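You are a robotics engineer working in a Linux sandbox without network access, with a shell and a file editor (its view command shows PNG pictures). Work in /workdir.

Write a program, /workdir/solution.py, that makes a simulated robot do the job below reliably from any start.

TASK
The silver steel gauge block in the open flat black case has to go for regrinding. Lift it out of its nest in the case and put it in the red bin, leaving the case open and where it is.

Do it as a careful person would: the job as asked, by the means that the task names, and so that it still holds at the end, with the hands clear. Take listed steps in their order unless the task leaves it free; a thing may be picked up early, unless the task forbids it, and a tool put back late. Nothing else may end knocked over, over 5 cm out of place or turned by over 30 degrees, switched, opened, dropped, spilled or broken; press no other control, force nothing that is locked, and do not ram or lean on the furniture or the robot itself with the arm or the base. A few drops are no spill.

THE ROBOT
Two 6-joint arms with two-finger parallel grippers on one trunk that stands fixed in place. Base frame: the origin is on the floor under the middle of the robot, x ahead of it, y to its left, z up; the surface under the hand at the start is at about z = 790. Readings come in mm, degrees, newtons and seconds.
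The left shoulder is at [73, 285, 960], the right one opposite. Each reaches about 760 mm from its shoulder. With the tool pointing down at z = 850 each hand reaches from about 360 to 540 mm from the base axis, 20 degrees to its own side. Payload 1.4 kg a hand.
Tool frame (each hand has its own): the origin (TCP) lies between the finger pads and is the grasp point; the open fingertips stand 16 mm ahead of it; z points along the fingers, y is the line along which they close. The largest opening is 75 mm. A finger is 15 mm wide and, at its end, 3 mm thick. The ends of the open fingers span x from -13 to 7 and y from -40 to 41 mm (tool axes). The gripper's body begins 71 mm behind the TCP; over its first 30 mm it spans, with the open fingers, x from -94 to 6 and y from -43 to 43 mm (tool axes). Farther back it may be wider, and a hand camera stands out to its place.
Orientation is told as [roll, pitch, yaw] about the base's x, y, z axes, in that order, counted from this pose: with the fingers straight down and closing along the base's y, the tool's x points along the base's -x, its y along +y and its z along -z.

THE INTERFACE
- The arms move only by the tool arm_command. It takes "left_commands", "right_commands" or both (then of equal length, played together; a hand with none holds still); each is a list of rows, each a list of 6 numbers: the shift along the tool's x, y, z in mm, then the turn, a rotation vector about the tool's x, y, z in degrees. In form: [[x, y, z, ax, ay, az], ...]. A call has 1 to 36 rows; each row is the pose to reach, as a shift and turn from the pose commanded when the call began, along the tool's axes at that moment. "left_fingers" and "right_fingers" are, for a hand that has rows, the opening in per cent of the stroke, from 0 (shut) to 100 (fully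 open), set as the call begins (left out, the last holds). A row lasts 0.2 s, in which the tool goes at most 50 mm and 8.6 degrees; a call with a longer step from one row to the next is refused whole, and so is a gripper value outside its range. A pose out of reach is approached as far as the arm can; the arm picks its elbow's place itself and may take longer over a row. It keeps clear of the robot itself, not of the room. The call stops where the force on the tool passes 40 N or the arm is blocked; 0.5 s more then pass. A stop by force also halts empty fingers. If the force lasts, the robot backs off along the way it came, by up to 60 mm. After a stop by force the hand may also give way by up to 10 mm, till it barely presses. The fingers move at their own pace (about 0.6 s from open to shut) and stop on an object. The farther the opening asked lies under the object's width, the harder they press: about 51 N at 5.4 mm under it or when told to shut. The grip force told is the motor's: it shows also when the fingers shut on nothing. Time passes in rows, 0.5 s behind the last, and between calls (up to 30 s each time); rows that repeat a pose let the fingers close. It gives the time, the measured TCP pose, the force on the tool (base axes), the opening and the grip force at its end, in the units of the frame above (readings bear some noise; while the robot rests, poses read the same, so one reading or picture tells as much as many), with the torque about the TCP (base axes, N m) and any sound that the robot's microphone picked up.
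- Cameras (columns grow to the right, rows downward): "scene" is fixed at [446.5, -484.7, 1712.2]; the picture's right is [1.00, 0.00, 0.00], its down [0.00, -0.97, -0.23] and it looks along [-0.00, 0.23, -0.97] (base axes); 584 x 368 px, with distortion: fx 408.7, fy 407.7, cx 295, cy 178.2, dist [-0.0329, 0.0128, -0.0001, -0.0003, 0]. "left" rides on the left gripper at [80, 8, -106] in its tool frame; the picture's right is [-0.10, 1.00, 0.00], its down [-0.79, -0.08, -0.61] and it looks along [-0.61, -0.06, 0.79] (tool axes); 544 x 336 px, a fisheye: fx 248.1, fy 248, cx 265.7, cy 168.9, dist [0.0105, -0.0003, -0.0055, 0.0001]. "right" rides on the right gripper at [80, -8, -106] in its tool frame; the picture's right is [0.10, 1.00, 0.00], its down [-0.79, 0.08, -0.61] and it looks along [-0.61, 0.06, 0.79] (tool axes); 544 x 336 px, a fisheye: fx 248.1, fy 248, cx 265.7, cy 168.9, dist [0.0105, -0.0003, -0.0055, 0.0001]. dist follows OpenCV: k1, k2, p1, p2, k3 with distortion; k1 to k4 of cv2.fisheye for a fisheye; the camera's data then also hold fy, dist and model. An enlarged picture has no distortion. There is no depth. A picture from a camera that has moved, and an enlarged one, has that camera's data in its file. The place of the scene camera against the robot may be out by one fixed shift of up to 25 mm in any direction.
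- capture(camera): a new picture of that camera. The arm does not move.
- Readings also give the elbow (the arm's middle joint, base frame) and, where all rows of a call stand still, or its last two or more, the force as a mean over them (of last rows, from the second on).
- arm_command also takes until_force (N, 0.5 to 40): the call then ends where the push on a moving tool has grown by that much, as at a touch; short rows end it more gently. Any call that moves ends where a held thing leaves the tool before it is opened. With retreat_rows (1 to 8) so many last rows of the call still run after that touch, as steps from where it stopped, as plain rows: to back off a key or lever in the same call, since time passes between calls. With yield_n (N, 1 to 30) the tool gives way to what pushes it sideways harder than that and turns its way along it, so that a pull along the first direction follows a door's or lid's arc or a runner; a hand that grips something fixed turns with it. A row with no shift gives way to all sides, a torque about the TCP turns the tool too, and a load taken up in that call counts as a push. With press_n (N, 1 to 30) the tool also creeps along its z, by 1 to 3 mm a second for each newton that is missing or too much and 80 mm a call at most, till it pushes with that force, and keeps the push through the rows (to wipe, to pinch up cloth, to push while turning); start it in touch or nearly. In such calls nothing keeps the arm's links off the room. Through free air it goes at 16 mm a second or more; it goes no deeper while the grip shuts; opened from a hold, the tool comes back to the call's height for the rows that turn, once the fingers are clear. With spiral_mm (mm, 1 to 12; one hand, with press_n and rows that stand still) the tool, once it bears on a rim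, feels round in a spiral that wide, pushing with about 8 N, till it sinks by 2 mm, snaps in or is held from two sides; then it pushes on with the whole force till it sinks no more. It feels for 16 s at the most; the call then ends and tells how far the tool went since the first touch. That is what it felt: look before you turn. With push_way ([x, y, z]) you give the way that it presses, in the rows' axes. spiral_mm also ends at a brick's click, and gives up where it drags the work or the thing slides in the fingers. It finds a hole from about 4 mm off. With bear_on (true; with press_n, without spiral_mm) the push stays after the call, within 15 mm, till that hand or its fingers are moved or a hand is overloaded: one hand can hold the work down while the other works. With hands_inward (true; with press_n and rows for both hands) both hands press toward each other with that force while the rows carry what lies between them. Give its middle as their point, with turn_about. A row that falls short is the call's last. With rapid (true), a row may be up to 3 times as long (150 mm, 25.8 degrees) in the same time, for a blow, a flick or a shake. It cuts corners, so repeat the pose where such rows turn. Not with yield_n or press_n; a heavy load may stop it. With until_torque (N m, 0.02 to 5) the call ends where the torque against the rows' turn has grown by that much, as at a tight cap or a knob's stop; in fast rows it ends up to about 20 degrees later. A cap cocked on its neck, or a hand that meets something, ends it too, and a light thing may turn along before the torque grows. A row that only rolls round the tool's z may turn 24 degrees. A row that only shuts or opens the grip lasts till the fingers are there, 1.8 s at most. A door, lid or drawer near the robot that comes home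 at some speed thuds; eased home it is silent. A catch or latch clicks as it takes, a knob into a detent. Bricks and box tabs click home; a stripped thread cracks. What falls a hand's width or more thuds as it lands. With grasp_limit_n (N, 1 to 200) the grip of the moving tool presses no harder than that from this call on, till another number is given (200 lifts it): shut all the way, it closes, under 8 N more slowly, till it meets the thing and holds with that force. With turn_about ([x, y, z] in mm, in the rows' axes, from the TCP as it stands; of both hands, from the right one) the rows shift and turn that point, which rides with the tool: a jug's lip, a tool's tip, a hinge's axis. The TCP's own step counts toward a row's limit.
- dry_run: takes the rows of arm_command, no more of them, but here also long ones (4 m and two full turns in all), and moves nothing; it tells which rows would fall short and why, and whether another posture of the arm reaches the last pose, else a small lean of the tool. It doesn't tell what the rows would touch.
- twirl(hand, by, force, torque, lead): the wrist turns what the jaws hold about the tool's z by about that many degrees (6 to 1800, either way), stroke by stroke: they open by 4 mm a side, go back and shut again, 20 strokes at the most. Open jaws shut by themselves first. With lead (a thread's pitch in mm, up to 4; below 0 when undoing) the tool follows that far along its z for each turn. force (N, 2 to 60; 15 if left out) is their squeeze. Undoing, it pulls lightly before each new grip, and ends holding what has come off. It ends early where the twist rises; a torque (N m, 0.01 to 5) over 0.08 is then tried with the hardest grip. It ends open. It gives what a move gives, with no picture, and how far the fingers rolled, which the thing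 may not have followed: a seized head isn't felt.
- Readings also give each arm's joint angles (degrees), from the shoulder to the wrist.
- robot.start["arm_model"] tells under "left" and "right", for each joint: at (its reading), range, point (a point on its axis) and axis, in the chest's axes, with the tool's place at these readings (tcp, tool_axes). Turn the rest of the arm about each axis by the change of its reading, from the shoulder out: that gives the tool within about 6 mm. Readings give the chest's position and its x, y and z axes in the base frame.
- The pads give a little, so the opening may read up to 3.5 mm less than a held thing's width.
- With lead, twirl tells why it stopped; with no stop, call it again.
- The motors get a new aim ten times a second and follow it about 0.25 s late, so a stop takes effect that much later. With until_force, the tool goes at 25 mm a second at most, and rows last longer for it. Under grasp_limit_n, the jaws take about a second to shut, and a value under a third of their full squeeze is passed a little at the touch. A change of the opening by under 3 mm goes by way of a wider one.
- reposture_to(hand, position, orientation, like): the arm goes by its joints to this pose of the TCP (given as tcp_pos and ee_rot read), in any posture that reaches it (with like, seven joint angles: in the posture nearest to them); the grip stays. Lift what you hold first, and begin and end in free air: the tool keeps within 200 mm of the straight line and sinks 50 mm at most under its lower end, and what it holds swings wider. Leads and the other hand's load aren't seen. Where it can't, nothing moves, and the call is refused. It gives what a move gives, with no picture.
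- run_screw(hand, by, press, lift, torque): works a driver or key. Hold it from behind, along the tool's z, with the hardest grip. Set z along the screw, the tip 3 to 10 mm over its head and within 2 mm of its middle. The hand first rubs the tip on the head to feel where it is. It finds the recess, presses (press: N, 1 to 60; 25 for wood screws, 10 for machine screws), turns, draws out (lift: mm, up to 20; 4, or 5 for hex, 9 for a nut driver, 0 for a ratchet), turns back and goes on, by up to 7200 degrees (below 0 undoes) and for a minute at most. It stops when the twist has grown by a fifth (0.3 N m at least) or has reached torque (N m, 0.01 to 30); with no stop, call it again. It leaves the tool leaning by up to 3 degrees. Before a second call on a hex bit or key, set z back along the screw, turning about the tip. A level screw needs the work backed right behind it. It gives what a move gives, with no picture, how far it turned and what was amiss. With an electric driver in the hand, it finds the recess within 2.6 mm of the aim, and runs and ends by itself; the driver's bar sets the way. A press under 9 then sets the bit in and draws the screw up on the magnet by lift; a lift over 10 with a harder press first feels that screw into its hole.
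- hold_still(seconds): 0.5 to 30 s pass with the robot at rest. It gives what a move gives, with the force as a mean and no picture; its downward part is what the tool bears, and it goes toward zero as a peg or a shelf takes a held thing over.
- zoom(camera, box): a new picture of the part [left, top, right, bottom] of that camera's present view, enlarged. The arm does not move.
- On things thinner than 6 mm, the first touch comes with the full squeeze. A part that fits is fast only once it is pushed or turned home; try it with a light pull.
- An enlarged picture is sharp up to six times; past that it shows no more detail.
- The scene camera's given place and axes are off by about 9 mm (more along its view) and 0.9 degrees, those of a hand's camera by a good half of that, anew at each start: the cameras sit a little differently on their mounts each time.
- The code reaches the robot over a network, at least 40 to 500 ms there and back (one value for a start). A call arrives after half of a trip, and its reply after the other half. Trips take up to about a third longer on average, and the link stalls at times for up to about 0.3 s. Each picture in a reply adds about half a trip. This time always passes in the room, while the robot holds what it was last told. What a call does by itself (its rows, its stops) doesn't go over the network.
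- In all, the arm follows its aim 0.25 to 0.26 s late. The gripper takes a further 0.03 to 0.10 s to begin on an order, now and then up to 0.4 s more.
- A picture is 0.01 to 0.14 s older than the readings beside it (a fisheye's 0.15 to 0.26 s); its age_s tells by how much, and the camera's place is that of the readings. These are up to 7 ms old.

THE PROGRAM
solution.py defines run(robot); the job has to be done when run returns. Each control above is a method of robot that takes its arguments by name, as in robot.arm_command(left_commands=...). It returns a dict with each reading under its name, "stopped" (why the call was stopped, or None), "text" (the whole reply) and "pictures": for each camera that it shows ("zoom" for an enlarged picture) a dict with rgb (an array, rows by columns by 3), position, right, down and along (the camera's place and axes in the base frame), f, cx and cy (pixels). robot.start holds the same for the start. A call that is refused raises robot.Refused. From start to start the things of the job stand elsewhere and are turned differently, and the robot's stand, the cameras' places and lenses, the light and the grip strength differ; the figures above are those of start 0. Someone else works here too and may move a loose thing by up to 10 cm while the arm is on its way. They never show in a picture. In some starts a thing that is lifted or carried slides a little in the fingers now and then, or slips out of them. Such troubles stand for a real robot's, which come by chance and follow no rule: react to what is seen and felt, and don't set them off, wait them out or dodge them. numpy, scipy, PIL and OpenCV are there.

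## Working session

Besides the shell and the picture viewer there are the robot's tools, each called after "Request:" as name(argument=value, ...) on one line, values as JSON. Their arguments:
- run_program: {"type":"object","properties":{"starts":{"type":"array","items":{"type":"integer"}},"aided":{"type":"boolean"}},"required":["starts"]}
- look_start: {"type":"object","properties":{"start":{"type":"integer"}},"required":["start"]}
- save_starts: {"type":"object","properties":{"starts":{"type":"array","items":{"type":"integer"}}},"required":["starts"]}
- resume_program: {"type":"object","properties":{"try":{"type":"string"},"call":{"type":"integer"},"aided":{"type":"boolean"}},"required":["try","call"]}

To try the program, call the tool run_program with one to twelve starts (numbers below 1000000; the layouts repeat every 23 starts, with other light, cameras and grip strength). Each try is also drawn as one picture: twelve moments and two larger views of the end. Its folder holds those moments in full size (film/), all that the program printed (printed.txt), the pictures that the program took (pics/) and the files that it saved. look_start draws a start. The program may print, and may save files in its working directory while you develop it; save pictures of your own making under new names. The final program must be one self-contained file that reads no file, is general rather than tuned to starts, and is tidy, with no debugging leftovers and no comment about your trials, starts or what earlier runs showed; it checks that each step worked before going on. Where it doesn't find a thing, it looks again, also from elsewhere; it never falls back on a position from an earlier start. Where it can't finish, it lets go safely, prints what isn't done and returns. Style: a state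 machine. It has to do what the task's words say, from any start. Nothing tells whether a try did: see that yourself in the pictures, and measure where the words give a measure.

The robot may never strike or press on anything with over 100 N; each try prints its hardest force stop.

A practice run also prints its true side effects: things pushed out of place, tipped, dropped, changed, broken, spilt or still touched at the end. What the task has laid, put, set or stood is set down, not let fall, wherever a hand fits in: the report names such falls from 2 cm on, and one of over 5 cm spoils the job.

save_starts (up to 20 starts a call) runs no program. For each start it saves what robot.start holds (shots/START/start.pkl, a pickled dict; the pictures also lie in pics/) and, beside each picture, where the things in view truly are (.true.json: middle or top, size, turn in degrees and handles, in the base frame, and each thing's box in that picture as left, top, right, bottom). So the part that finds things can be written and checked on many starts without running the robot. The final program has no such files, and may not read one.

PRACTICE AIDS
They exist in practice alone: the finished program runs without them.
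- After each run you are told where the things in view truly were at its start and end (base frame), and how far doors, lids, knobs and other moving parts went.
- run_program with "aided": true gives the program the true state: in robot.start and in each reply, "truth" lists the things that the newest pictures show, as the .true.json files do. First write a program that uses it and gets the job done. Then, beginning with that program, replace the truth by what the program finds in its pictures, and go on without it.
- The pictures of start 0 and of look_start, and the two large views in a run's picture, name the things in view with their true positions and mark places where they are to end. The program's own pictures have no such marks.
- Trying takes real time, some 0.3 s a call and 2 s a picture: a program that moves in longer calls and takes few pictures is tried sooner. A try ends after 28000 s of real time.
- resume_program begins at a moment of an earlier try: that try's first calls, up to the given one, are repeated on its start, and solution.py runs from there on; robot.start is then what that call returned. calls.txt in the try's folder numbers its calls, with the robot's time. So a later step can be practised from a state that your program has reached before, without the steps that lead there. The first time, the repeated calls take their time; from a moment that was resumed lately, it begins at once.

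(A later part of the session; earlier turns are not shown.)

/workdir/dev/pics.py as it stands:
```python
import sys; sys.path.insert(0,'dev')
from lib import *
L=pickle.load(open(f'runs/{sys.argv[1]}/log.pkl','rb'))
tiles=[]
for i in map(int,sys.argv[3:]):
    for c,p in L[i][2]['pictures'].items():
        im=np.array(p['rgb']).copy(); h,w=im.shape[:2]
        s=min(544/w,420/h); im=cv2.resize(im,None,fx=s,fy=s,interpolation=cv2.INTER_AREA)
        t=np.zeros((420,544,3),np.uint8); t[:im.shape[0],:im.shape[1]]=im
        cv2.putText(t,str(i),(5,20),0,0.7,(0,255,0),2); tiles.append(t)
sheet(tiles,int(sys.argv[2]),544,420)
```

```bash
cd /workdir; cut -c1-230 runs/026_start66/log.txt | tail -120
```

```text
      block (30.0, 20.0, 9.0) False False (array([ 658. , -127.4,  801.9]), 0.45, 37, array([-1.4,  2.3, -0.2,  1.1, -2.6, 11.7]), 'in case', array([ 93., -46.,  13.]), array([ -5.,  -3., 100.]))
      leaning False
      leaning False
      leaning False
      leaning False
      leaning False
      block (20.0, 9.0, 30.0) False False (array([ 640.1, -144.1,  823.2]), 0.52, 24, array([-0.7,  1.5, -0.2, -0.8, -0.8, 12.4]), 'in case', array([ 76., -64.,  34.]), array([ -2.,   1., 100.]))
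      block (30.0, 9.0, 20.0) False False (array([ 657. , -133.5,  812.6]), 0.44, 28, array([ -2.3,  -1.1,  -0.5,  -0.3,   0.1, -20.3]), 'in case', array([ 92., -53.,  23.]), array([  1.,   1., 100.]))
      block (20.0, 9.0, 30.0) False False (array([ 570.7, -252.5,  825.8]), 0.28, 13, array([ 1.5, -2.3,  0.8,  0.7,  0.7,  3. ]), 'in case', array([  10., -175.,   35.]), array([  1.,  -1., 100.]))
      block (30.0, 9.0, 20.0) False False (array([ 583.3, -248.7,  815.2]), 0.56, 36, array([ 1.9, -1.8,  0.1,  1.7,  1.9, -1.6]), 'in case', array([  23., -170.,   24.]), array([  3.,  -3., 100.]))
 139.9 s  view_block
      sight [566. -78. 787.] bin [ 680.7 -297.6  798.5] case [562.2 -71.4 791.2]
      block (30.0, 20.0, 9.0) False False (array([589.7, -25.9, 805.3]), 0.59, 48, array([  3.1,   0.9,   0.4,   3.8,   3.9, -15.2]), 'in case', array([26., 46., 13.]), array([  7.,  -6., 100.]))
      block (30.0, 20.0, 9.0) False False (array([655.9,  36.7, 807.6]), 0.3, 25, array([ -0. ,   0. ,   0. ,  -0.2,   0.4, -16.6]), 'in case', array([ 90., 111.,  13.]), array([  1.,   2., 100.]))
      leaning False
      leaning (0.83, 70, 'in case', array([26., 73., 10.]), array([ 0., 84., 54.]))
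      leaning (0.68, 80, 'in case', array([47., 41., 11.]), array([74., -1., 67.]))
      leaning False
      leaning False
      block (20.0, 9.0, 30.0) False False (array([576.7, -36.5, 825.4]), 0.52, 24, array([ 0.5, -1.3, -0.1,  0.6,  0. , -8.6]), 'in case', array([15., 35., 34.]), array([  0.,  -0., 100.]))
      block (30.0, 9.0, 20.0) False False (array([586. , -32.5, 817. ]), 0.55, 35, array([ 3.2,  1. ,  1.2,  1.2, -1.7, -5.2]), 'in case', array([24., 40., 25.]), array([ -3.,  -2., 100.]))
      block (30.0, 9.0, 20.0) False False (array([ 679.5, -152.3,  821.1]), 0.16, 10, array([-2.8, -0.9, -0.8,  0.4, -0.3, 11.6]), 'in case', array([122., -77.,  23.]), array([ -1.,  -2., 100.]))
 144.1 s  view_block
 144.1 s  search
 151.8 s  view_block
      sight [ 577. -259.  794.] bin [ 684.3 -304.6  797.7] case [566.8 -79.1 786.5]
      block (30.0, 20.0, 9.0) False False (array([ 592.8, -249.4,  800.2]), 1.0, 82, array([  4.3,  -2.2,  -3.7,   0.7,  -1.7, -10.3]), 'in case', array([  32., -170.,    9.]), array([ -3.,  -1., 100.]))
 157.4 s  plan
      grasp 60 2.9 36 [ 589. -237.  809.    9.  -17.  -97.]
      press 29 8.8 [ 585. -243.  814.   37.   -2.  -89.] [-12.  23.  -1.]
 157.4 s  approach
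      block (30.0, 20.0, 9.0) False False (array([ 592.9, -247.1,  798.3]), 0.51, 42, array([ 0. ,  2.3, -1.9, -3.5, -0.1,  1.9]), 'in case', array([  32., -167.,    7.]), array([ -3.,   5., 100.]))
 169.4 s  view_block
      sight [ 593. -250.  791.] bin [ 684.2 -303.   798.7] case [566.7 -77.9 787.2]
      block (30.0, 20.0, 9.0) False False (array([ 658.1, -133.7,  800.6]), 0.5, 41, array([-0.8, -2.1, -1.8,  0.9,  0. , 12.5]), 'in case', array([ 93., -53.,  11.]), array([ -0.,  -2., 100.]))
      leaning False
      leaning False
      leaning False
      leaning False
      leaning False
      block (20.0, 9.0, 30.0) False False (array([ 636.9, -144.5,  823. ]), 0.52, 24, array([-3.3,  1. , -0.5,  1.6, -1.3, 12.3]), 'in case', array([ 73., -65.,  34.]), array([ -2.,  -3., 100.]))
      block (30.0, 9.0, 20.0) False False (array([ 653.2, -134.9,  813.2]), 0.5, 32, array([ -1.5,  -1.7,  -0.2,  -0.5,   0.2, -20. ]), 'in case', array([ 89., -54.,  24.]), array([  1.,   1., 100.]))
      block (20.0, 9.0, 30.0) False False (array([ 569.2, -251.5,  824.9]), 0.28, 13, array([-0.3, -1.4,  0.2,  1.2, -0.2, -4.4]), 'in case', array([   9., -174.,   34.]), array([ -0.,  -2., 100.]))
      block (30.0, 9.0, 20.0) False False (array([ 583.3, -248.6,  815. ]), 0.55, 35, array([  2.6,  -0.9,   0.2,   1.1,   1.4, -12.4]), 'in case', array([  23., -171.,   24.]), array([  3.,  -2., 100.]))
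 174.5 s  view_block
      sight [567. -79. 786.] bin [ 681.  -297.9  798.6] case [562.6 -71.6 791. ]
      block (30.0, 20.0, 9.0) False False (array([590.7, -25.1, 804.3]), 0.55, 45, array([ 1.8,  2.6, -0.4,  0.8, -0.1, -5.7]), 'in case', array([27., 47., 13.]), array([ -0.,  -1., 100.]))
      block (30.0, 20.0, 9.0) False False (array([655.2,  35.9, 806.6]), 0.32, 26, array([  0. ,  -0.1,  -0. ,  -0.2,   0.4, -16.9]), 'in case', array([ 89., 111.,  13.]), array([  1.,   1., 100.]))
      leaning (0.71, 83, 'in case', array([49., 41.,  9.]), array([74., -1., 68.]))
      leaning (0.67, 56, 'in case', array([43., 51., 17.]), array([81., 11., 57.]))
      leaning (0.82, 69, 'in case', array([50., 39., 10.]), array([81., -0., 58.]))
      leaning False
      leaning False
      block (20.0, 9.0, 30.0) False False (array([580.2, -32.8, 825.5]), 0.54, 25, array([ 2.4,  2.4,  0.2,  0.8,  0.2, -5.6]), 'in case', array([18., 39., 34.]), array([  0.,  -1., 100.]))
      block (30.0, 9.0, 20.0) False False (array([587.3, -32.1, 816.1]), 0.53, 34, array([ 3. ,  1.4,  0.5,  0.4, -0.2, -5.9]), 'in case', array([24., 40., 24.]), array([ -0.,  -0., 100.]))
      block (20.0, 9.0, 30.0) False False (array([673.3,  35.7, 828.4]), 0.35, 16, array([ -0.1,   0.1,   0. ,  -0.2,   0.4, -16.7]), 'in case', array([108., 111.,  34.]), array([  1.,   1., 100.]))
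 178.9 s  view_block
 178.9 s  search
 189.1 s  view_block
      sight [ 577. -259.  793.] bin [ 684.2 -301.   798.5] case [565.5 -76.7 785.9]
      leaning (0.65, 76, 'in case', array([ 41., -50.,  21.]), array([78., -6., 62.]))
      leaning False
      leaning False
      leaning False
      leaning False
      block (30.0, 9.0, 20.0) False False (array([ 583.8, -139.7,  812.2]), 0.19, 12, array([ 4.4, -1.2,  0.5, -0.5,  0.2,  0.5]), 'in case', array([ 20., -63.,  24.]), array([  0.,   1., 100.]))
      block (20.0, 9.0, 30.0) False False (array([ 636.8, -142.2,  821.3]), 0.52, 24, array([ -2.4,  -1.2,  -1.1,  -0.6,  -0.2, -19.9]), 'in case', array([ 74., -64.,  33.]), array([  1.,   1., 100.]))
      block (30.0, 9.0, 20.0) False False (array([ 642.6, -138.1,  812.9]), 0.53, 34, array([ 0.2,  2.2,  0.4,  0.6, -0.8, 12.6]), 'in case', array([ 79., -60.,  24.]), array([ -2.,  -2., 100.]))
      block (20.0, 9.0, 30.0) False False (array([ 567.4, -251.3,  825.1]), 0.22, 10, array([-0.7, -1.4,  0.5,  0.7, -0.5,  4.6]), 'in case', array([   7., -175.,   34.]), array([ -1.,  -1., 100.]))
      block (30.0, 9.0, 20.0) False False (array([ 582.3, -245.6,  814.6]), 0.48, 31, array([ 1. , -0. , -0. ,  0.3,  1.8,  0.4]), 'in case', array([  22., -169.,   24.]), array([  3.,  -0., 100.]))
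 195.1 s  view_block
      sight [ 578. -259.  793.] bin [ 683.9 -302.1  798.6] case [565.8 -77.5 785.9]
      leaning (0.52, 61, 'in case', array([  4., -76.,  48.]), array([-84.,   4.,  54.]))
      leaning False
      leaning False
      leaning False
      leaning False
      block (30.0, 9.0, 20.0) False False (array([ 554.5, -139.1,  810.7]), 0.11, 7, array([-3.5, -1. , -0.6,  0. , -0.2,  3.2]), 'in case', array([-10., -62.,  23.]), array([ -0.,  -0., 100.]))
      block (20.0, 9.0, 30.0) False False (array([ 641.8, -141.3,  822.2]), 0.5, 23, array([  0.9,  -0.2,   0.7,   0.2,   0.7, -19.6]), 'in case', array([ 78., -63.,  35.]), array([  2.,  -1., 100.]))
      block (30.0, 9.0, 20.0) False False (array([ 641.8, -139.2,  811.8]), 0.56, 36, array([-2.1,  1.3,  0.4,  1.7, -0.4, 12.8]), 'in case', array([ 78., -60.,  24.]), array([ -1.,  -3., 100.]))
      block (20.0, 9.0, 30.0) False False (array([ 568.9, -252.1,  824.1]), 0.28, 13, array([ 0.1, -1.9,  0.1, -0.7, -1.3, -8.1]), 'in case', array([   8., -175.,   34.]), array([ -2.,   1., 100.]))
      block (30.0, 9.0, 20.0) False False (array([ 582.6, -245.1,  814.6]), 0.67, 43, array([  0.6,   1.7,   0.7,  -1.2,   2.1, -10.4]), 'in case', array([  22., -168.,   25.]), array([  4.,   2., 100.]))
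 199.7 s  view_block
      sight [ 568. -265.  793.] bin [ 683.4 -304.2  799.5] case [565.4 -79.4 786.7]
      leaning (0.48, 56, 'in case', array([ -2., -81.,  49.]), array([-48.,  25.,  84.]))
      leaning False
      leaning (0.56, 65, 'in case', array([ 44., -56.,  18.]), array([74., -0., 67.]))
      leaning False
      leaning False
      block (30.0, 9.0, 20.0) False False (array([ 551.5, -149.5,  811.9]), 0.2, 13, array([  1.8,  -5.5,  -0.5,   0.8,   1. , -20.4]), 'in case', array([-11., -71.,  23.]), array([  3.,  -1., 100.]))
      block (20.0, 9.0, 30.0) False False (array([ 638.1, -145.8,  823.1]), 0.5, 23, array([-0.4,  0.8, -0.1,  0. , -1. , 12.6]), 'in case', array([ 75., -65.,  34.]), array([ -2.,  -1., 100.]))
      block (30.0, 9.0, 20.0) False False (array([ 578.1, -149.1,  812.9]), 0.41, 26, array([  0.5,  -3.1,   0.2,   2.4,  -1.6, -18.4]), 'in case', array([ 15., -70.,  24.]), array([ -2.,  -4., 100.]))
      block (30.0, 9.0, 20.0) False False (array([ 581.3, -246.9,  816.1]), 0.67, 43, array([ -0.1,   1.1,   0.6,  -0.6,   2.6, -10.2]), 'in case', array([  21., -168.,   25.]), array([  5.,   1., 100.]))
      block (20.0, 9.0, 30.0) False False (array([ 567.3, -253.2,  826.1]), 0.24, 11, array([-0.8, -0.9,  0.6,  0.5, -0.3, -6.9]), 'in case', array([   8., -175.,   35.]), array([ -0.,  -1., 100.]))
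 204.2 s  view_block
      sight [563. -72. 791.] bin [ 681.  -297.5  798.2] case [562.2 -71.5 790.9]
      block (30.0, 20.0, 9.0) False False (array([591.5, -23.8, 803. ]), 0.55, 45, array([ 2. ,  2.6, -1.5,  0.5,  1.3, -5.9]), 'in case', array([28., 49., 11.]), array([  2.,  -1., 100.]))
      block (30.0, 20.0, 9.0) False False (array([668.8,  43. , 806.6]), 0.3, 25, array([  0.1,  -0.1,  -0. ,  -0.2,   0.4, -17.7]), 'in case', array([103., 118.,  13.]), array([  1.,   1., 100.]))
      leaning (0.67, 78, 'in case', array([48., 39., 11.]), array([73., -2., 68.]))
      leaning (0.79, 66, 'in case', array([51., 42.,  9.]), array([81., -1., 59.]))
      leaning (0.79, 66, 'in case', array([44., 46., 15.]), array([81., -1., 59.]))
      leaning False
      leaning False
      block (20.0, 9.0, 30.0) False False (array([580. , -31.7, 825.2]), 0.5, 23, array([ 2.4,  2.2,  0. , -0.5, -1. , -6.6]), 'in case', array([18., 40., 34.]), array([ -2.,   1., 100.]))
      block (30.0, 9.0, 20.0) False False (array([584.4, -31.4, 815.7]), 0.55, 35, array([ 0.4,  1.8,  0.4,  1. , -0.3, -6.3]), 'in case', array([22., 41., 24.]), array([ -1.,  -1., 100.]))
      block (30.0, 9.0, 20.0) False False (array([685.8,  44. , 818.2]), 0.39, 25, array([  0.4,  -0.7,  -0. ,  -0.2,   0.4, -17.7]), 'in case', array([121., 119.,  24.]), array([  1.,   1., 100.]))
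 211.4 s  view_block
      sight [ 763. -255.  800.] bin [ 686.7 -298.9  796. ] case None
      leaning False
      leaning False
      leaning False
      leaning False
      leaning False
      block (20.0, 9.0, 30.0) False False (array([ 736.8, -218.1,  830.8]), 0.48, 22, array([ 1.6,  0.2, -0.4, -1.6,  4.6,  2. ]), 'in case', array([ 179., -141.,   33.]), array([  8.,   3., 100.]))
      block (30.0, 9.0, 20.0) False False (array([ 748.8, -218.2,  822.5]), 0.92, 59, array([ 0.5, -0.5,  0.7, -4.9, 15.8, -7.8]), 'in case', array([ 191., -141.,   25.]), array([28.,  8., 96.]))
 220.1 s  check_case
      case [-0.2 -0.7  1.3 -0.5 -0.  -0.4]
 224.4 s  rest
 228.0 s  report
done: the gauge block lies in the red bin, and the case is open in its place
```

```bash
cd /workdir; grep -n -v "^      block\|^      leaning" runs/026_start66/log.txt | cut -c1-200 | head -80; python3 - <<'E'
import pickle
L=pickle.load(open('runs/026_start66/log.pkl','rb'))
for i,(n,k,r) in enumerate(L):
    if n in('capture','zoom'): print(i,n[0],k['camera'][0],r['time'],end=' | ')
E
```

```text
1:   0.0 s  clear_left_arm
2:   2.6 s  survey
3:      survey [ 676. -309.  790.] [array([595., -85., 790.])]
4:   2.6 s  calibrate
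5:      fingers (1.0, 114, array([12. , -4.3, -6.3, -0. , -0.1, -0.1]))
6:   7.1 s  view_bin
7:      bin [ 685.8 -302.6  796.9] [ -0.3  -1.7 -67.8] True
8:   9.0 s  view_case
9:      case (array([561.3, -77.3, 790.8]), array([-1.1, -2.2, -1.8]))
10:  11.8 s  view_block
11:      sight [561. -77. 791.] bin [ 682.7 -297.5  799.1] case [563.3 -75.  791.7]
13:  13.7 s  plan
14:      grasp 11 6.6 33 [ 555. -113.  813.   30.  -12.   19.]
15:      release 8 17.8 [ 630. -339.  822.   24.   -2.  -28.]
16:  13.7 s  approach
17:      scene change 0
18:      case [-3.7  1.4  1.7  0.8 -0.2  0.1]
20:      scene change 0
21:      case [-1.8 -0.4 -0.5  0.   0.1 -0.2]
23:      case [-2.2 -0.3  0.2 -0.1 -0.6 -0.3]
25:  27.7 s  grip
26:      near [-8.8  1.6 -3.1]
27:      case [ 0.2 -0.8  0.4  0.1 -0.1 -0. ]
29:      near [-7.6  1.5 -2. ]
30:      at [-0.5 -0.7 -2.4 -0.2  0.3 -0. ] [2.2, 0.4, -0.6]
31:      TRUTH gauge block ([550.0, -118.0, 799.0], -90.0, 0)
32:      TRUTH gauge case ([551.0, -77.0, 796.0], -90.0, 0)
33:      gap 18.9 20.0
34:  35.5 s  lift
35:      TRUTH gauge block ([549.0, -118.0, 822.0], -90.0, 0)
36:inject carry 0.19
37:      TRUTH gauge block ([574.0, -240.0, 794.0], 100.0, 180)
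38:      TRUTH gauge case ([551.0, -76.0, 796.0], -90.0, 0)
39:the block has slipped out of the fingers
40:  42.5 s  verify
41:      scene blocks [((30.0, 20.0, 9.0), array([-94., -72.,  13.]), 1.0, 82), ((30.0, 9.0, 20.0), array([-93., -73.,  24.]), 0.22, 14), ((20.0, 9.0, 30.0), array([-91., -66.,  34.]), 0.39, 18), ((20
42:  49.4 s  view_block
43:      sight [ 572. -153.  794.] bin [ 683.2 -299.3  798.5] case [563.9 -73.2 789.6]
45:  54.9 s  plan
46:      grasp 50 3.3 37 [ 581. -233.  809.    9.  -16.  -94.]
47:      release 9 17.2 [ 633. -333.  825.   25.   -1.  -24.]
48:  54.9 s  approach
50:      scene change 0
52:      scene change 0
54:  73.0 s  view_block
55:      sight [ 581. -241.  794.] bin [ 684.4 -303.9  798.5] case [566.3 -78.2 788. ]
57:  78.2 s  plan
58:      grasp 52 3.4 37 [ 583. -237.  809.    9.  -18.  -94.]
59:      release 9 17.3 [ 630. -333.  825.   24.    0.  -25.]
60:  78.2 s  approach
62:      scene change 0
64:      scene change 0
67:  95.6 s  grip
68:      near [ 0.3 -0.1 -6.9]
69:      TRUTH gauge block ([578.0, -243.0, 794.0], 102.0, 180)
70:      TRUTH gauge block ([579.0, -243.0, 794.0], 102.0, 180)
71: 103.0 s  view_block
72:      sight [ 579. -239.  791.] bin [ 684.  -303.5  798.1] case [566.4 -78.2 787.4]
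74: 108.4 s  plan
75:      grasp 56 2.9 36 [ 586. -237.  809.   10.  -17.  -96.]
76:      release 9 17.9 [ 634. -331.  827.   25.    0.  -23.]
77: 108.4 s  approach
79:      scene change 0
81:      scene change 0
84: 125.5 s  grip
85:      near [-1.8 -1.8 -6.4]
87:      near [-2.2  0.4 -4.7]
88:      TRUTH gauge block ([582.0, -245.0, 794.0], 103.0, 180)
89:      TRUTH gauge block ([582.0, -246.0, 794.0], 103.0, 180)
90: 134.4 s  view_block
91:      sight [ 589. -248.  792.] bin [ 684.2 -303.6  798. ] case [566.6 -78.2 787.2]
102: 139.9 s  view_block
103:      sight [566. -78. 787.] bin [ 680.7 -297.6  798.5] case [562.2 -71.4 791.2]
114: 144.1 s  view_block
115: 144.1 s  search
116: 151.8 s  view_block
117:      sight [ 577. -259.  794.] bin [ 684.3 -304.6  797.7] case [566.8 -79.1 786.5]
119: 157.4 s  plan
120:      grasp 60 2.9 36 [ 589. -237.  809.    9.  -17.  -97.]
121:      press 29 8.8 [ 585. -243.  814.   37.   -2.  -89.] [-12.  23.  -1.]Traceback (most recent call last):
  File "<stdin>", line 4, in <module>
KeyError: 'time'
```

```bash
cd /workdir; python3 - <<'E'
import pickle
L=pickle.load(open('runs/026_start66/log.pkl','rb'))
t=0
for i,(n,k,r) in enumerate(L):
    t=r.get('time',t)
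    if n in('capture','zoom'): print(i,n[0],k['camera'][0],t,end=' | ')
E
sed -n 43,101p runs/026_start66/log.txt | cut -c1-220
```

```text
2 c s 2.6 | 5 c r 7.1 | 7 c r 9.0 | 9 c r 11.8 | 11 c r 13.7 | 12 z r 13.7 | 13 z r 13.7 | 16 c r 22.1 | 18 c s 23.8 | 19 c r 23.8 | 20 z r 23.8 | 22 c s 25.8 | 23 c r 25.8 | 24 z r 25.8 | 26 c r 27.7 | 27 z r 27.7 | 29 c r 29.1 | 30 z r 29.1 | 34 c r 33.7 | 42 c s 49.4 | 43 z s 49.4 | 45 c r 54.9 | 46 z r 54.9 | 47 z r 54.9 | 50 c r 66.7 | 51 z r 66.7 | 53 c s 68.6 | 54 c r 68.6 | 55 z r 68.6 | 57 c s 70.5 | 58 c r 70.5 | 59 z r 70.5 | 62 c r 78.2 | 63 z r 78.2 | 64 z r 78.2 | 67 c r 89.8 | 68 z r 89.8 | 70 c s 91.8 | 71 c r 91.8 | 72 z r 91.8 | 74 c s 93.7 | 75 c r 93.7 | 76 z r 93.7 | 78 c r 95.6 | 79 z r 95.6 | 85 c r 108.4 | 86 z r 108.4 | 87 z r 108.4 | 90 c r 119.8 | 91 z r 119.8 | 93 c s 121.8 | 94 c r 121.8 | 95 z r 121.8 | 97 c s 123.6 | 98 c r 123.6 | 99 z r 123.6 | 101 c r 125.5 | 102 z r 125.5 | 104 c r 127.0 | 105 z r 127.0 | 111 c r 139.9 | 112 z r 139.9 | 113 z r 139.9 | 114 z r 139.9 | 115 z r 139.9 | 116 z r 139.9 | 117 z r 139.9 | 119 c r 144.1 | 120 z r 144.1 | 121 z r 144.1 | 122 z r 144.1 | 123 z r 144.1 | 124 z r 144.1 | 125 z r 144.1 | 126 z r 144.1 | 127 z r 144.1 | 129 c s 151.8 | 131 c r 157.4 | 132 z r 157.4 | 133 z r 157.4 | 136 c r 167.9 | 137 z r 167.9 | 140 c r 174.5 | 141 z r 174.5 | 142 z r 174.5 | 143 z r 174.5 | 144 z r 174.5 | 145 z r 174.5 | 146 z r 174.5 | 148 c r 178.9 | 149 z r 178.9 | 150 z r 178.9 | 151 z r 178.9 | 152 z r 178.9 | 153 z r 178.9 | 154 z r 178.9 | 155 z r 178.9 | 156 z r 178.9 | 157 z r 178.9 | 159 c s 189.1 | 161 c r 195.1 | 162 z r 195.1 | 163 z r 195.1 | 164 z r 195.1 | 165 z r 195.1 | 166 z r 195.1 | 167 z r 195.1 | 168 z r 195.1 | 170 c r 199.7 | 171 z r 199.7 | 172 z r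 199.7 | 173 z r 199.7 | 174 z r 199.7 | 175 z r 199.7 | 176 z r 199.7 | 177 z r 199.7 | 179 c r 204.2 | 180 z r 204.2 | 181 z r 204.2 | 182 z r 204.2 | 183 z r 204.2 | 184 z r 204.2 | 185 z r 204.2 | 186 z r 204.2 | 187 z r 204.2 | 189 c r 211.4 | 190 z r 211.4 | 191 z r 211.4 | 192 z r 211.4 | 193 z r 211.4 | 194 z r 211.4 | 195 z r 211.4 | 196 z r 211.4 | 197 z r 211.4 | 198 z r 211.4 | 200 c r 220.1 | 201 z r 220.1 | 202 z r 220.1 | 203 z r 220.1 | 205 c r 224.4 | 207 c s 228.0 |       sight [ 572. -153.  794.] bin [ 683.2 -299.3  798.5] case [563.9 -73.2 789.6]
      block (30.0, 20.0, 9.0) False False (array([ 583.2, -237.8,  800.2]), 1.0, 82, array([ 4.3,  0.8, -6.2,  1.4, -0.7, -0.7]), 'in case', array([  25., -164.,    7.]), array([ -1.,  -2., 100.]))
  54.9 s  plan
      grasp 50 3.3 37 [ 581. -233.  809.    9.  -16.  -94.]
      release 9 17.2 [ 633. -333.  825.   25.   -1.  -24.]
  54.9 s  approach
      block (30.0, 20.0, 9.0) False False (array([ 583.7, -241.5,  802.1]), 0.84, 69, array([ 0.5, -3.7,  1.9, -0.9, -1.6, -0.2]), 'in case', array([  26., -168.,    8.]), array([ -4.,  -1., 100.]))
      scene change 0
      block (30.0, 20.0, 9.0) False False (array([ 580.9, -241.2,  801.9]), 0.82, 67, array([-2.8,  0.2, -0.2, -3.1,  0.1, -0.4]), 'in case', array([  23., -168.,    8.]), array([ -4.,   5., 100.]))
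      scene change 0
      block (30.0, 20.0, 9.0) False False (array([ 579.9, -242.9,  802. ]), 0.4, 33, array([-1.1, -1.7,  0.1, -2. ,  0.3,  3. ]), 'in case', array([  22., -169.,    8.]), array([ -4.,   8., 100.]))
  73.0 s  view_block
      sight [ 581. -241.  794.] bin [ 684.4 -303.9  798.5] case [566.3 -78.2 788. ]
      block (30.0, 20.0, 9.0) False False (array([ 585.4, -242.1,  799.5]), 1.0, 82, array([ 4.4,  2. , -5.1,  0.4, -2.8, -1.4]), 'in case', array([  25., -163.,    8.]), array([ -5.,  -1., 100.]))
  78.2 s  plan
      grasp 52 3.4 37 [ 583. -237.  809.    9.  -18.  -94.]
      release 9 17.3 [ 630. -333.  825.   24.    0.  -25.]
  78.2 s  approach
      block (30.0, 20.0, 9.0) False False (array([ 584.1, -239.5,  802.4]), 0.85, 70, array([-1.3,  2.7,  2.8,  0.3, -1.3,  0.7]), 'in case', array([  23., -161.,   11.]), array([ -7.,  -1., 100.]))
      scene change 0
      block (30.0, 20.0, 9.0) False False (array([ 581.1, -239.4,  801.9]), 0.72, 59, array([-3.1,  0.1, -0.5, -1.9, -0.4, -0.5]), 'in case', array([  20., -161.,   10.]), array([ -8.,   2., 100.]))
      scene change 0
      block (30.0, 20.0, 9.0) False False (array([ 578.3, -237.2,  802.8]), 0.74, 61, array([-2.8,  2.1,  0.9,  0.8,  2. ,  0.4]), 'in case', array([  17., -159.,   11.]), array([ -5.,   1., 100.]))
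      block (30.0, 20.0, 9.0) False False (array([ 579.1, -238.3,  802.9]), 0.73, 60, array([ 0.8, -1.1,  0.1, -1.7, -0.7,  3.4]), 'in case', array([  18., -160.,   11.]), array([ -6.,   3., 100.]))
  95.6 s  grip
      near [ 0.3 -0.1 -6.9]
      TRUTH gauge block ([578.0, -243.0, 794.0], 102.0, 180)
      TRUTH gauge block ([579.0, -243.0, 794.0], 102.0, 180)
 103.0 s  view_block
      sight [ 579. -239.  791.] bin [ 684.  -303.5  798.1] case [566.4 -78.2 787.4]
      block (30.0, 20.0, 9.0) False False (array([ 589.5, -245.8,  800.1]), 1.0, 82, array([  4.9,  -0.3,  -4.6,   1.3,  -1.7, -11.3]), 'in case', array([  29., -167.,    8.]), array([ -3.,  -2., 100.]))
 108.4 s  plan
      grasp 56 2.9 36 [ 586. -237.  809.   10.  -17.  -96.]
      release 9 17.9 [ 634. -331.  827.   25.    0.  -23.]
 108.4 s  approach
      block (30.0, 20.0, 9.0) False False (array([ 588.7, -243.4,  802.9]), 0.71, 58, array([-0.9,  2.4,  2.8,  2.2,  0.1,  0.7]), 'in case', array([  28., -165.,   11.]), array([ -2.,  -6., 100.]))
      scene change 0
      block (30.0, 20.0, 9.0) False False (array([ 586.2, -245.4,  803.3]), 0.67, 55, array([-2.5, -2. ,  0.4, -0.3, -1.2, -0.8]), 'in case', array([  26., -167.,   12.]), array([ -4.,  -5., 100.]))
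      scene change 0
      block (30.0, 20.0, 9.0) False False (array([ 588.2, -247.7,  802.5]), 0.71, 58, array([ 2. , -2.3, -0.9, -1.9,  0.2, -1.1]), 'in case', array([  28., -169.,   11.]), array([ -4.,  -2., 100.]))
      block (30.0, 20.0, 9.0) False False (array([ 588.2, -248.5,  801.7]), 0.73, 60, array([-0. , -0.8, -0.8,  0.7,  0.2,  1.8]), 'in case', array([  28., -170.,   10.]), array([ -4.,  -3., 100.]))
 125.5 s  grip
      near [-1.8 -1.8 -6.4]
      block (30.0, 20.0, 9.0) False False (array([ 588.4, -247.4,  801.1]), 0.61, 50, array([ 0.2,  1.1, -0.6, -0.4,  0. ,  1.4]), 'in case', array([  28., -169.,    9.]), array([ -4.,  -3., 100.]))
      near [-2.2  0.4 -4.7]
      TRUTH gauge block ([582.0, -245.0, 794.0], 103.0, 180)
      TRUTH gauge block ([582.0, -246.0, 794.0], 103.0, 180)
 134.4 s  view_block
      sight [ 589. -248.  792.] bin [ 684.2 -303.6  798. ] case [566.6 -78.2 787.2]
      block (30.0, 20.0, 9.0) False False (array([ 658. , -127.4,  801.9]), 0.45, 37, array([-1.4,  2.3, -0.2,  1.1, -2.6, 11.7]), 'in case', array([ 93., -46.,  13.]), array([ -5.,  -3., 100.]))
      leaning False
      leaning False
      leaning False
      leaning False
      leaning False
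      block (20.0, 9.0, 30.0) False False (array([ 640.1, -144.1,  823.2]), 0.52, 24, array([-0.7,  1.5, -0.2, -0.8, -0.8, 12.4]), 'in case', array([ 76., -64.,  34.]), array([ -2.,   1., 100.]))
      block (30.0, 9.0, 20.0) False False (array([ 657. , -133.5,  812.6]), 0.44, 28, array([ -2.3,  -1.1,  -0.5,  -0.3,   0.1, -20.3]), 'in case', array([ 92., -53.,  23.]), array([  1.,   1., 100.]))
      block (20.0, 9.0, 30.0) False False (array([ 570.7, -252.5,  825.8]), 0.28, 13, array([ 1.5, -2.3,  0.8,  0.7,  0.7,  3. ]), 'in case', array([  10., -175.,   35.]), array([  1.,  -1., 100.]))
      block (30.0, 9.0, 20.0) False False (array([ 583.3, -248.7,  815.2]), 0.56, 36, array([ 1.9, -1.8,  0.1,  1.7,  1.9, -1.6]), 'in case', array([  23., -170.,   24.]), array([  3.,  -3., 100.]))
```

```bash
cd /workdir; python3 dev/pics.py 026_start66 4 45 46 50 51 58 59 78 79 111 112 200 203
```

```text
(no output)
```

View /tmp/a.png

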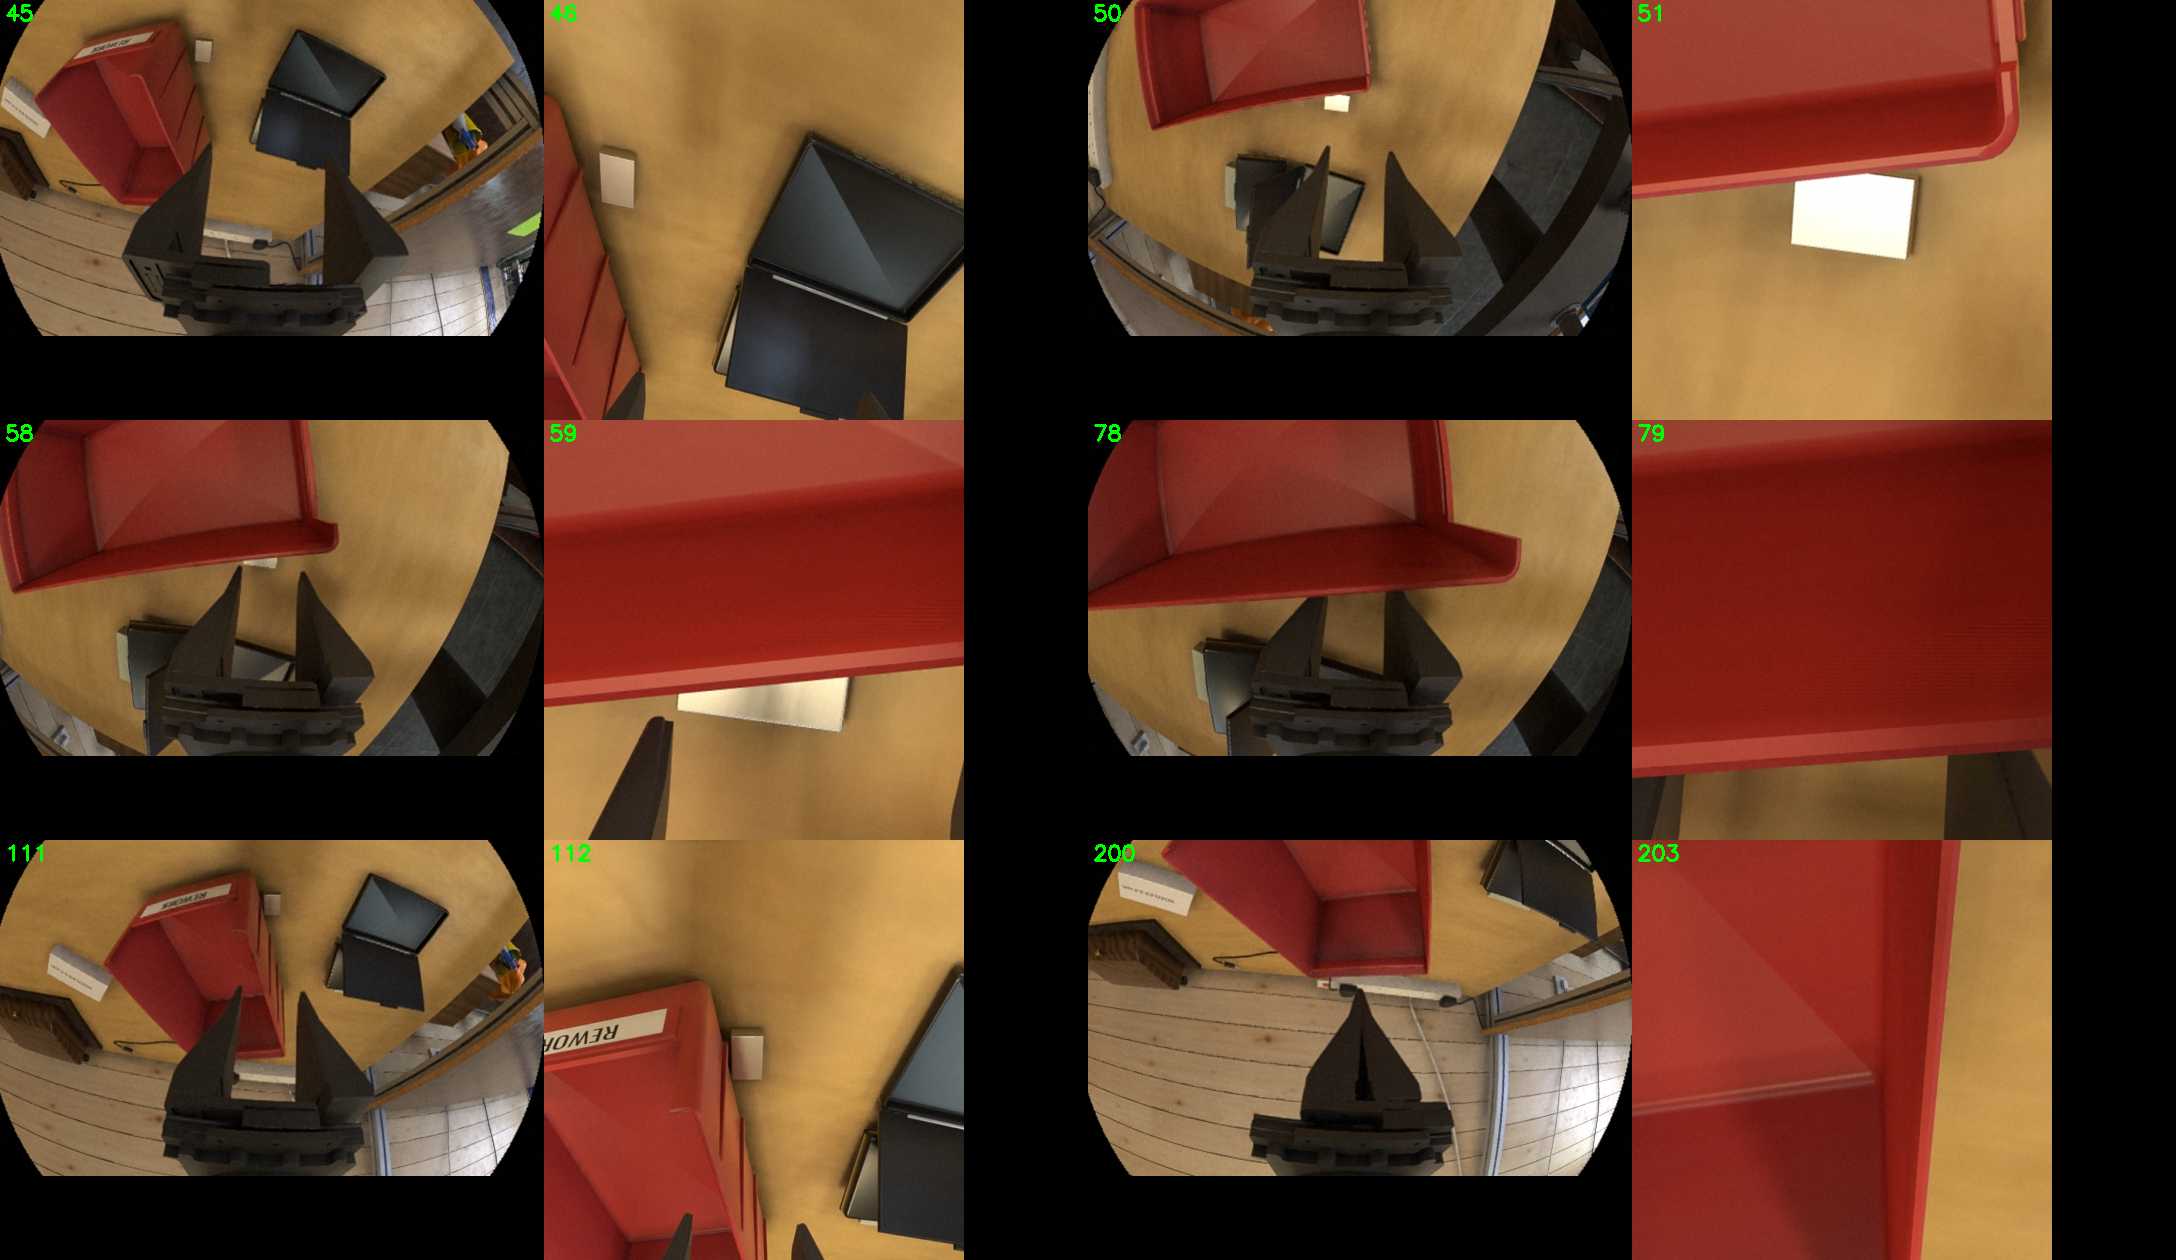

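```bash
cd /workdir; sed -n 30,125p runs/026_start68/log.txt | cut -c1-220; python3 - <<'E'
import pickle
L=pickle.load(open('runs/026_start68/log.pkl','rb'))
t=0
for i,(n,k,r) in enumerate(L[:130]):
    t=r.get('time',t)
    if n in('capture','zoom'): print(i,n[0],k['camera'][0],t,end=' | ')
E
```

```text
  29.4 s  approach
      scene change 0
      scene change 0
      case [-12.   -1.   -2.8   0.5   1.7   0.4]
      block (30.0, 20.0, 9.0) True False (array([ 565.5, -105.7,  811.3]), 1.0, 82, array([ 4.2,  1.4,  0.8,  0. , -0. ,  0.2]), 'in case', array([10., 15., 13.]), array([ -0.,  -0., 100.]))
      case [-2.5 -2.   0.4 -0.5 -0.5 -0.8]
      block (30.0, 20.0, 9.0) True False (array([ 561.8, -109. ,  812.4]), 1.0, 82, array([-1.3, -1.4,  0.7,  0.1, -0.2,  0.4]), 'in case', array([ 9., 14., 14.]), array([ -0.,  -0., 100.]))
  42.4 s  grip
      near [-8.1  2.  -0. ]
      case [ 0.1 -0.9 -0.  -0.2 -0.1 -0.2]
      block (30.0, 20.0, 9.0) True False (array([ 562. , -109.5,  812. ]), 1.0, 82, array([ 0.1,  0.4, -0.3,  0. , -0.1, -0.2]), 'in case', array([ 9., 14., 14.]), array([ -1.,  -0., 100.]))
      near [-7.9  0.5  0.3]
      TRUTH gauge block ([563.0, -115.0, 798.0], -79.0, 0)
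      TRUTH gauge case ([551.0, -130.0, 796.0], -90.0, 0)
      TRUTH gauge case ([551.0, -130.0, 796.0], -91.0, 0)
      at [-2.6 -0.2 -2.2 -0.3  0.9 -0.2] [2.4, 0.0, 0.4]
      TRUTH gauge block ([564.0, -117.0, 798.0], -78.0, 0)
      gap 18.8 20.0
  50.5 s  lift
      TRUTH gauge block ([560.0, -119.0, 820.0], -78.0, 1)
      TRUTH gauge block ([554.0, -122.0, 798.0], 13.0, 180)
      CALL 53 stopped in row 8 (right hand): the held thing left the tool; the commanded pose is now the measured one [] [552.2, -113.4, 966.4] 0.0
inject carry 0.07
the block has slipped out of the fingers
  56.9 s  verify
      scene blocks [((20.0, 9.0, 30.0), array([  4., 119.,  34.]), 0.39, 18), ((20.0, 9.0, 30.0), array([-17., 120.,  34.]), 0.52, 24), ((20.0, 9.0, 30.0), array([ 29., 116.,  34.]), 0.52, 24), ((30.0, 9.0, 20.0), array(
  63.8 s  view_block
      sight [ 566. -129.  798.] bin [ 537.7 -393.8  792.4] case [ 566.6 -116.   798.2]
      block (30.0, 20.0, 9.0) False False (array([ 564.4, -108.8,  811.1]), 1.0, 82, array([-1.2, -0.3, -0.2,  0. ,  0.8,  7.8]), 'in case', array([-1.,  7., 13.]), array([  2.,  -1., 100.]))
  69.2 s  plan
      grasp 10 9.0 48 [ 559. -110.  819.   41.   -5.    5.]
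      release 4 19.4 [ 537. -416.  822.   21.    0.   -1.]
  69.2 s  approach
      scene change 0
      scene change 0
      case [-8.9 -4.3 -1.3  0.7  1.3  0.1]
      block (30.0, 20.0, 9.0) True False (array([ 558. , -112.3,  811.1]), 1.0, 82, array([ 2.1,  0.9,  1.1,  0.1, -0.3,  0.2]), 'in case', array([ 1.,  8., 14.]), array([ -0.,  -0., 100.]))
      case [-2.3 -2.2  0.5 -0.4 -0.4 -0.6]
      block (30.0, 20.0, 9.0) True False (array([ 554.8, -115.4,  811.7]), 1.0, 82, array([-0.8, -0.9,  0.2,  0.1, -0.2, -0.4]), 'in case', array([ 0.,  7., 14.]), array([ -1.,  -0., 100.]))
  81.9 s  grip
      near [-6.6  2.8 -1.3]
      case [-0.2 -0.1 -0.  -0.1  0.1  0. ]
      block (30.0, 20.0, 9.0) True False (array([ 554.6, -115.5,  811.8]), 1.0, 82, array([-0. , -0. ,  0.1,  0.1, -0.1,  0.2]), 'in case', array([ 0.,  7., 14.]), array([ -1.,  -0., 100.]))
      near [-5.8 -0.6 -0.4]
      at [-2.  -0.8 -2.  -0.2  0.2 -0.5] [-0.4, 0.3, -0.3]
      TRUTH gauge block ([554.0, -121.0, 798.0], 14.0, 180)
      TRUTH gauge case ([552.0, -130.0, 796.0], -91.0, 0)
      gap 28.8 30.0
  87.8 s  lift
      TRUTH gauge block ([551.0, -123.0, 822.0], 14.0, 180)
      TRUTH gauge block ([542.0, -185.0, 803.0], -3.0, 20)
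      TRUTH gauge case ([552.0, -131.0, 796.0], -90.0, 0)
      CALL 85 stopped in row 6 (right hand): the held thing left the tool; the commanded pose is now the measured one [] [544.1, -118.7, 933.1] 0.0
inject lift 5
the block has slipped out of the fingers
  93.9 s  verify
      scene blocks [((20.0, 9.0, 30.0), array([  4., 118.,  34.]), 0.41, 19), ((20.0, 9.0, 30.0), array([-14., 119.,  34.]), 0.48, 22), ((20.0, 9.0, 30.0), array([ 30., 118.,  34.]), 0.48, 22), ((30.0, 9.0, 20.0), array(
 102.3 s  view_block
      sight [ 558. -115.  798.] bin [ 540.7 -390.5  794.7] case [ 571.4 -114.4  802.8]
      block (30.0, 20.0, 9.0) False False (array([ 554.8, -169.3,  810.7]), 0.73, 60, array([-4.8, -2.1, -2.6, -4.5,  1.7, -1.8]), 'in case', array([-16., -55.,  11.]), array([  3.,   8., 100.]))
      leaning (1.0, 117, 'in case', array([-17., -54.,  12.]), array([ 3., 34., 94.]))
 107.7 s  plan
      grasp 17 4.4 29 [ 554. -170.  820.    8.   11.  -72.]
      release 3 22.5 [ 537. -416.  823.   20.    0.   -1.]
 107.7 s  approach
      case [-7.2 -7.7 -4.2 -1.9  2.9 -0.5]
      block (30.0, 20.0, 9.0) False True (array([ 548.4, -177.5,  810.2]), 0.36, 33, array([ 1.3, -1.1,  0.2,  8.4, -3.1, -4.3]), 'in case', array([-15., -55.,  12.]), array([-0., 20., 98.]))
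 120.2 s  view_block
      sight [ 555. -169.  799.] bin [ 531.1 -397.9  795.1] case [ 565.2 -122.9  795.9]
      block (30.0, 20.0, 9.0) False False (array([ 557.4, -174.4,  806.7]), 0.72, 59, array([ 1.8, -0. , -1.1, -4.2, -3.7, -2.5]), 'in case', array([ -8., -51.,  12.]), array([ -6.,   8., 100.]))
      leaning (0.98, 115, 'in case', array([-10., -52.,  17.]), array([-2., 33., 94.]))
 124.4 s  plan
      grasp 9 8.4 37 [ 554. -176.  821.    8.   12.  -73.]
      release 3 22.9 [ 536. -415.  823.   20.    0.   -1.]
 124.4 s  approach
      CALL 107 None ["right hand out of reach, approached as far as the arm can: row 1 (row 1: the arm can't take that pose from this posture; short by 0.0 mm and 4.0 degrees)"] [527.7, -173.3, 992.3] 36.4
      case [-1.   2.   2.7 -0.7 -0.8 -0.5]
      block (30.0, 20.0, 9.0) False True (array([ 553. , -173. ,  812.4]), 0.91, 106, array([-0.3, -0.4, -2.2,  1.2,  1.7,  0.5]), 'in case', array([-11., -52.,  15.]), array([ 1., 31., 95.]))
      scene change 0
      case [-2.5 -1.8 -3.   1.7  1.1  0.4]
      block (30.0, 20.0, 9.0) False True (array([ 550.6, -176. ,  809.6]), 1.0, 91, array([-0.5, -0.7,  1.5, -1.5, -0.8, -0.6]), 'in case', array([-11., -53.,  16.]), array([-0., 34., 94.]))
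      scene change 0
      case None
 140.7 s  view_block
      sight [ 551. -175.  794.] bin [ 530.  -397.5  794.6] case [ 564.6 -123.1  796.2]
      block (30.0, 20.0, 9.0) False False (array([ 555.9, -176.5,  809.5]), 0.71, 58, array([ 0.1, -1.9,  1.2, -3. , -2.8, 11.4]), 'in case', array([ -9., -53.,  14.]), array([ -5.,   4., 100.]))
      leaning (0.99, 116, 'in case', array([-10., -51.,  16.]), array([-4., 33., 94.]))
 144.9 s  plan
      grasp 10 8.0 36 [ 554. -176.  820.    8.   11.  -73.]
      release 3 22.8 [ 538. -415.  823.   20.    0.   -1.]
 144.9 s  approach
      case [-0.9  3.1  1.9 -0.6 -1.3 -0.4]
      block (30.0, 20.0, 9.0) False True (array([ 552.4, -172.4,  812.5]), 0.89, 104, array([-0.7, -0.8, -0.8,  1.1,  2.5,  0.7]), 'in case', array([-11., -52.,  15.]), array([ 0., 31., 95.]))
      scene change 0
      case [-2.2 -2.4 -2.5  1.7  1.   0.2]
      block (30.0, 20.0, 9.0) False True (array([ 550.5, -175.9,  809.9]), 1.0, 91, array([-0.2, -0.6,  1.2, -1.6, -0.7, -0.4]), 'in case', array([-11., -53.,  16.]), array([-1., 34., 94.]))
2 c s 2.8 | 5 c r 6.7 | 7 c r 8.8 | 9 c r 12.4 | 11 c r 14.1 | 12 z r 14.1 | 13 z r 14.1 | 16 c r 21.8 | 18 c s 23.4 | 19 c r 23.4 | 20 z r 23.4 | 22 c s 25.1 | 23 c r 25.1 | 24 z r 25.1 | 27 c r 29.4 | 28 z r 29.4 | 29 z r 29.4 | 32 c r 37.6 | 34 c s 39.2 | 35 c r 39.2 | 37 c s 40.8 | 38 c r 40.8 | 39 z r 40.8 | 41 c r 42.4 | 42 z r 42.4 | 45 c r 44.5 | 46 z r 44.5 | 50 c r 48.8 | 58 c s 63.8 | 59 z s 63.8 | 61 c r 69.2 | 62 z r 69.2 | 63 z r 69.2 | 66 c r 77.1 | 68 c s 78.7 | 69 c r 78.7 | 71 c s 80.3 | 72 c r 80.3 | 73 z r 80.3 | 75 c r 81.9 | 76 z r 81.9 | 78 c r 83.1 | 79 z r 83.1 | 82 c r 86.2 | 90 c s 102.3 | 91 z s 102.3 | 93 c r 107.7 | 94 z r 107.7 | 95 z r 107.7 | 96 z r 107.7 | 99 c r 118.8 | 100 z r 118.8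 | 103 c r 124.4 | 104 z r 124.4 | 105 z r 124.4 | 106 z r 124.4 | 109 c r 135.2 | 110 z r 135.2 | 112 c s 137.0 | 113 c r 137.0 | 114 z r 137.0 | 116 c s 138.6 | 117 c r 138.6 | 120 c r 144.9 | 121 z r 144.9 | 122 z r 144.9 | 123 z r 144.9 | 126 c r 155.2 | 127 z r 155.2 | 129 c s 156.9 | 
```

```bash
cd /workdir; grep -n "inject" runs/026_start71/log.txt; tail -42 runs/026_start71/log.txt | cut -c1-220
```

```text
47:inject carry 0.26
108:inject carry 0.1
      release 8 23.2 [ 494. -435.  810.    6.  -15.   48.]
 278.6 s  approach
      scene change 0
      scene change 0
      block (30.0, 20.0, 9.0) False False (array([550.3,  57. , 793. ]), 0.16, 13, array([ 2.5,  1.3,  0.6, -0.3, -0.7,  3.9]), 'in case', array([-24., 176.,  11.]), array([ -2.,   8., 100.]))
 292.8 s  view_block
      sight [547.  56. 783.] bin None case None
      block (30.0, 20.0, 9.0) False False (array([547.3,  55.3, 792.8]), 0.94, 77, array([ 3.3,  2.4, -3.4, -4.6,  0. , -4.6]), 'in case', array([-28., 175.,  10.]), array([  0.,   7., 100.]))
 296.1 s  plan
      grasp 22 9.1 38 [546.  49. 800.  34.  30. -30.]
      release 8 23.3 [ 493. -436.  810.    5.  -16.   48.]
 296.1 s  approach
      scene change 0
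      scene change 0
      block (30.0, 20.0, 9.0) False False (array([546.3,  58.1, 793.6]), 0.1, 8, array([-0.9,  2.8,  0.8, -0.4, -0.4,  2.6]), 'in case', array([-29., 177.,  11.]), array([ -1.,   8., 100.]))
 310.3 s  view_block
      sight [546.  55. 783.] bin None case None
      block (30.0, 20.0, 9.0) False False (array([549.4,  57. , 790.4]), 1.0, 82, array([ 4.2,  3.8, -5.5, -4.4, -0.9, -4.3]), 'in case', array([-26., 176.,   8.]), array([ -1.,   7., 100.]))
 313.4 s  plan
      grasp 23 9.0 38 [548.  51. 798.  34.  30. -30.]
      release 8 23.3 [ 492. -433.  810.    5.  -16.   49.]
 313.4 s  approach
      scene change 0
      scene change 0
      block (30.0, 20.0, 9.0) False False (array([549.3,  59.5, 791.2]), 0.13, 11, array([-0.1,  2.5,  0.8, -0.3, -0.3,  1.5]), 'in case', array([-27., 179.,   9.]), array([ -2.,   8., 100.]))
 327.6 s  view_block
      sight [548.  57. 783.] bin None case None
      block (30.0, 20.0, 9.0) False False (array([549.7,  57.1, 791.1]), 1.0, 82, array([ 3.9,  3. , -4.9, -4.2, -0.7, -4.3]), 'in case', array([-27., 177.,   9.]), array([ -1.,   6., 100.]))
 330.7 s  plan
      grasp 23 9.0 38 [549.  51. 799.  34.  30. -30.]
      release 8 23.9 [ 494. -435.  810.    6.  -15.   48.]
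 330.7 s  approach
      scene change 0
      scene change 0
      block (30.0, 20.0, 9.0) False False (array([547.3,  59.5, 791.4]), 0.1, 8, array([-2.4,  2.3,  0.4, -0.8, -0.1,  2.7]), 'in case', array([-30., 179.,   9.]), array([ -2.,   8., 100.]))
 344.9 s  view_block
      sight [549.  57. 782.] bin None case None
      block (30.0, 20.0, 9.0) False False (array([549.1,  56.8, 791.1]), 0.98, 80, array([ 4. ,  2.9, -4.9, -4.4, -0.7, -4.4]), 'in case', array([-29., 176.,   9.]), array([ -1.,   7., 100.]))
 348.0 s  put_back
 348.0 s  rest
 353.4 s  report
not done: no progress at the step 'plan'
```

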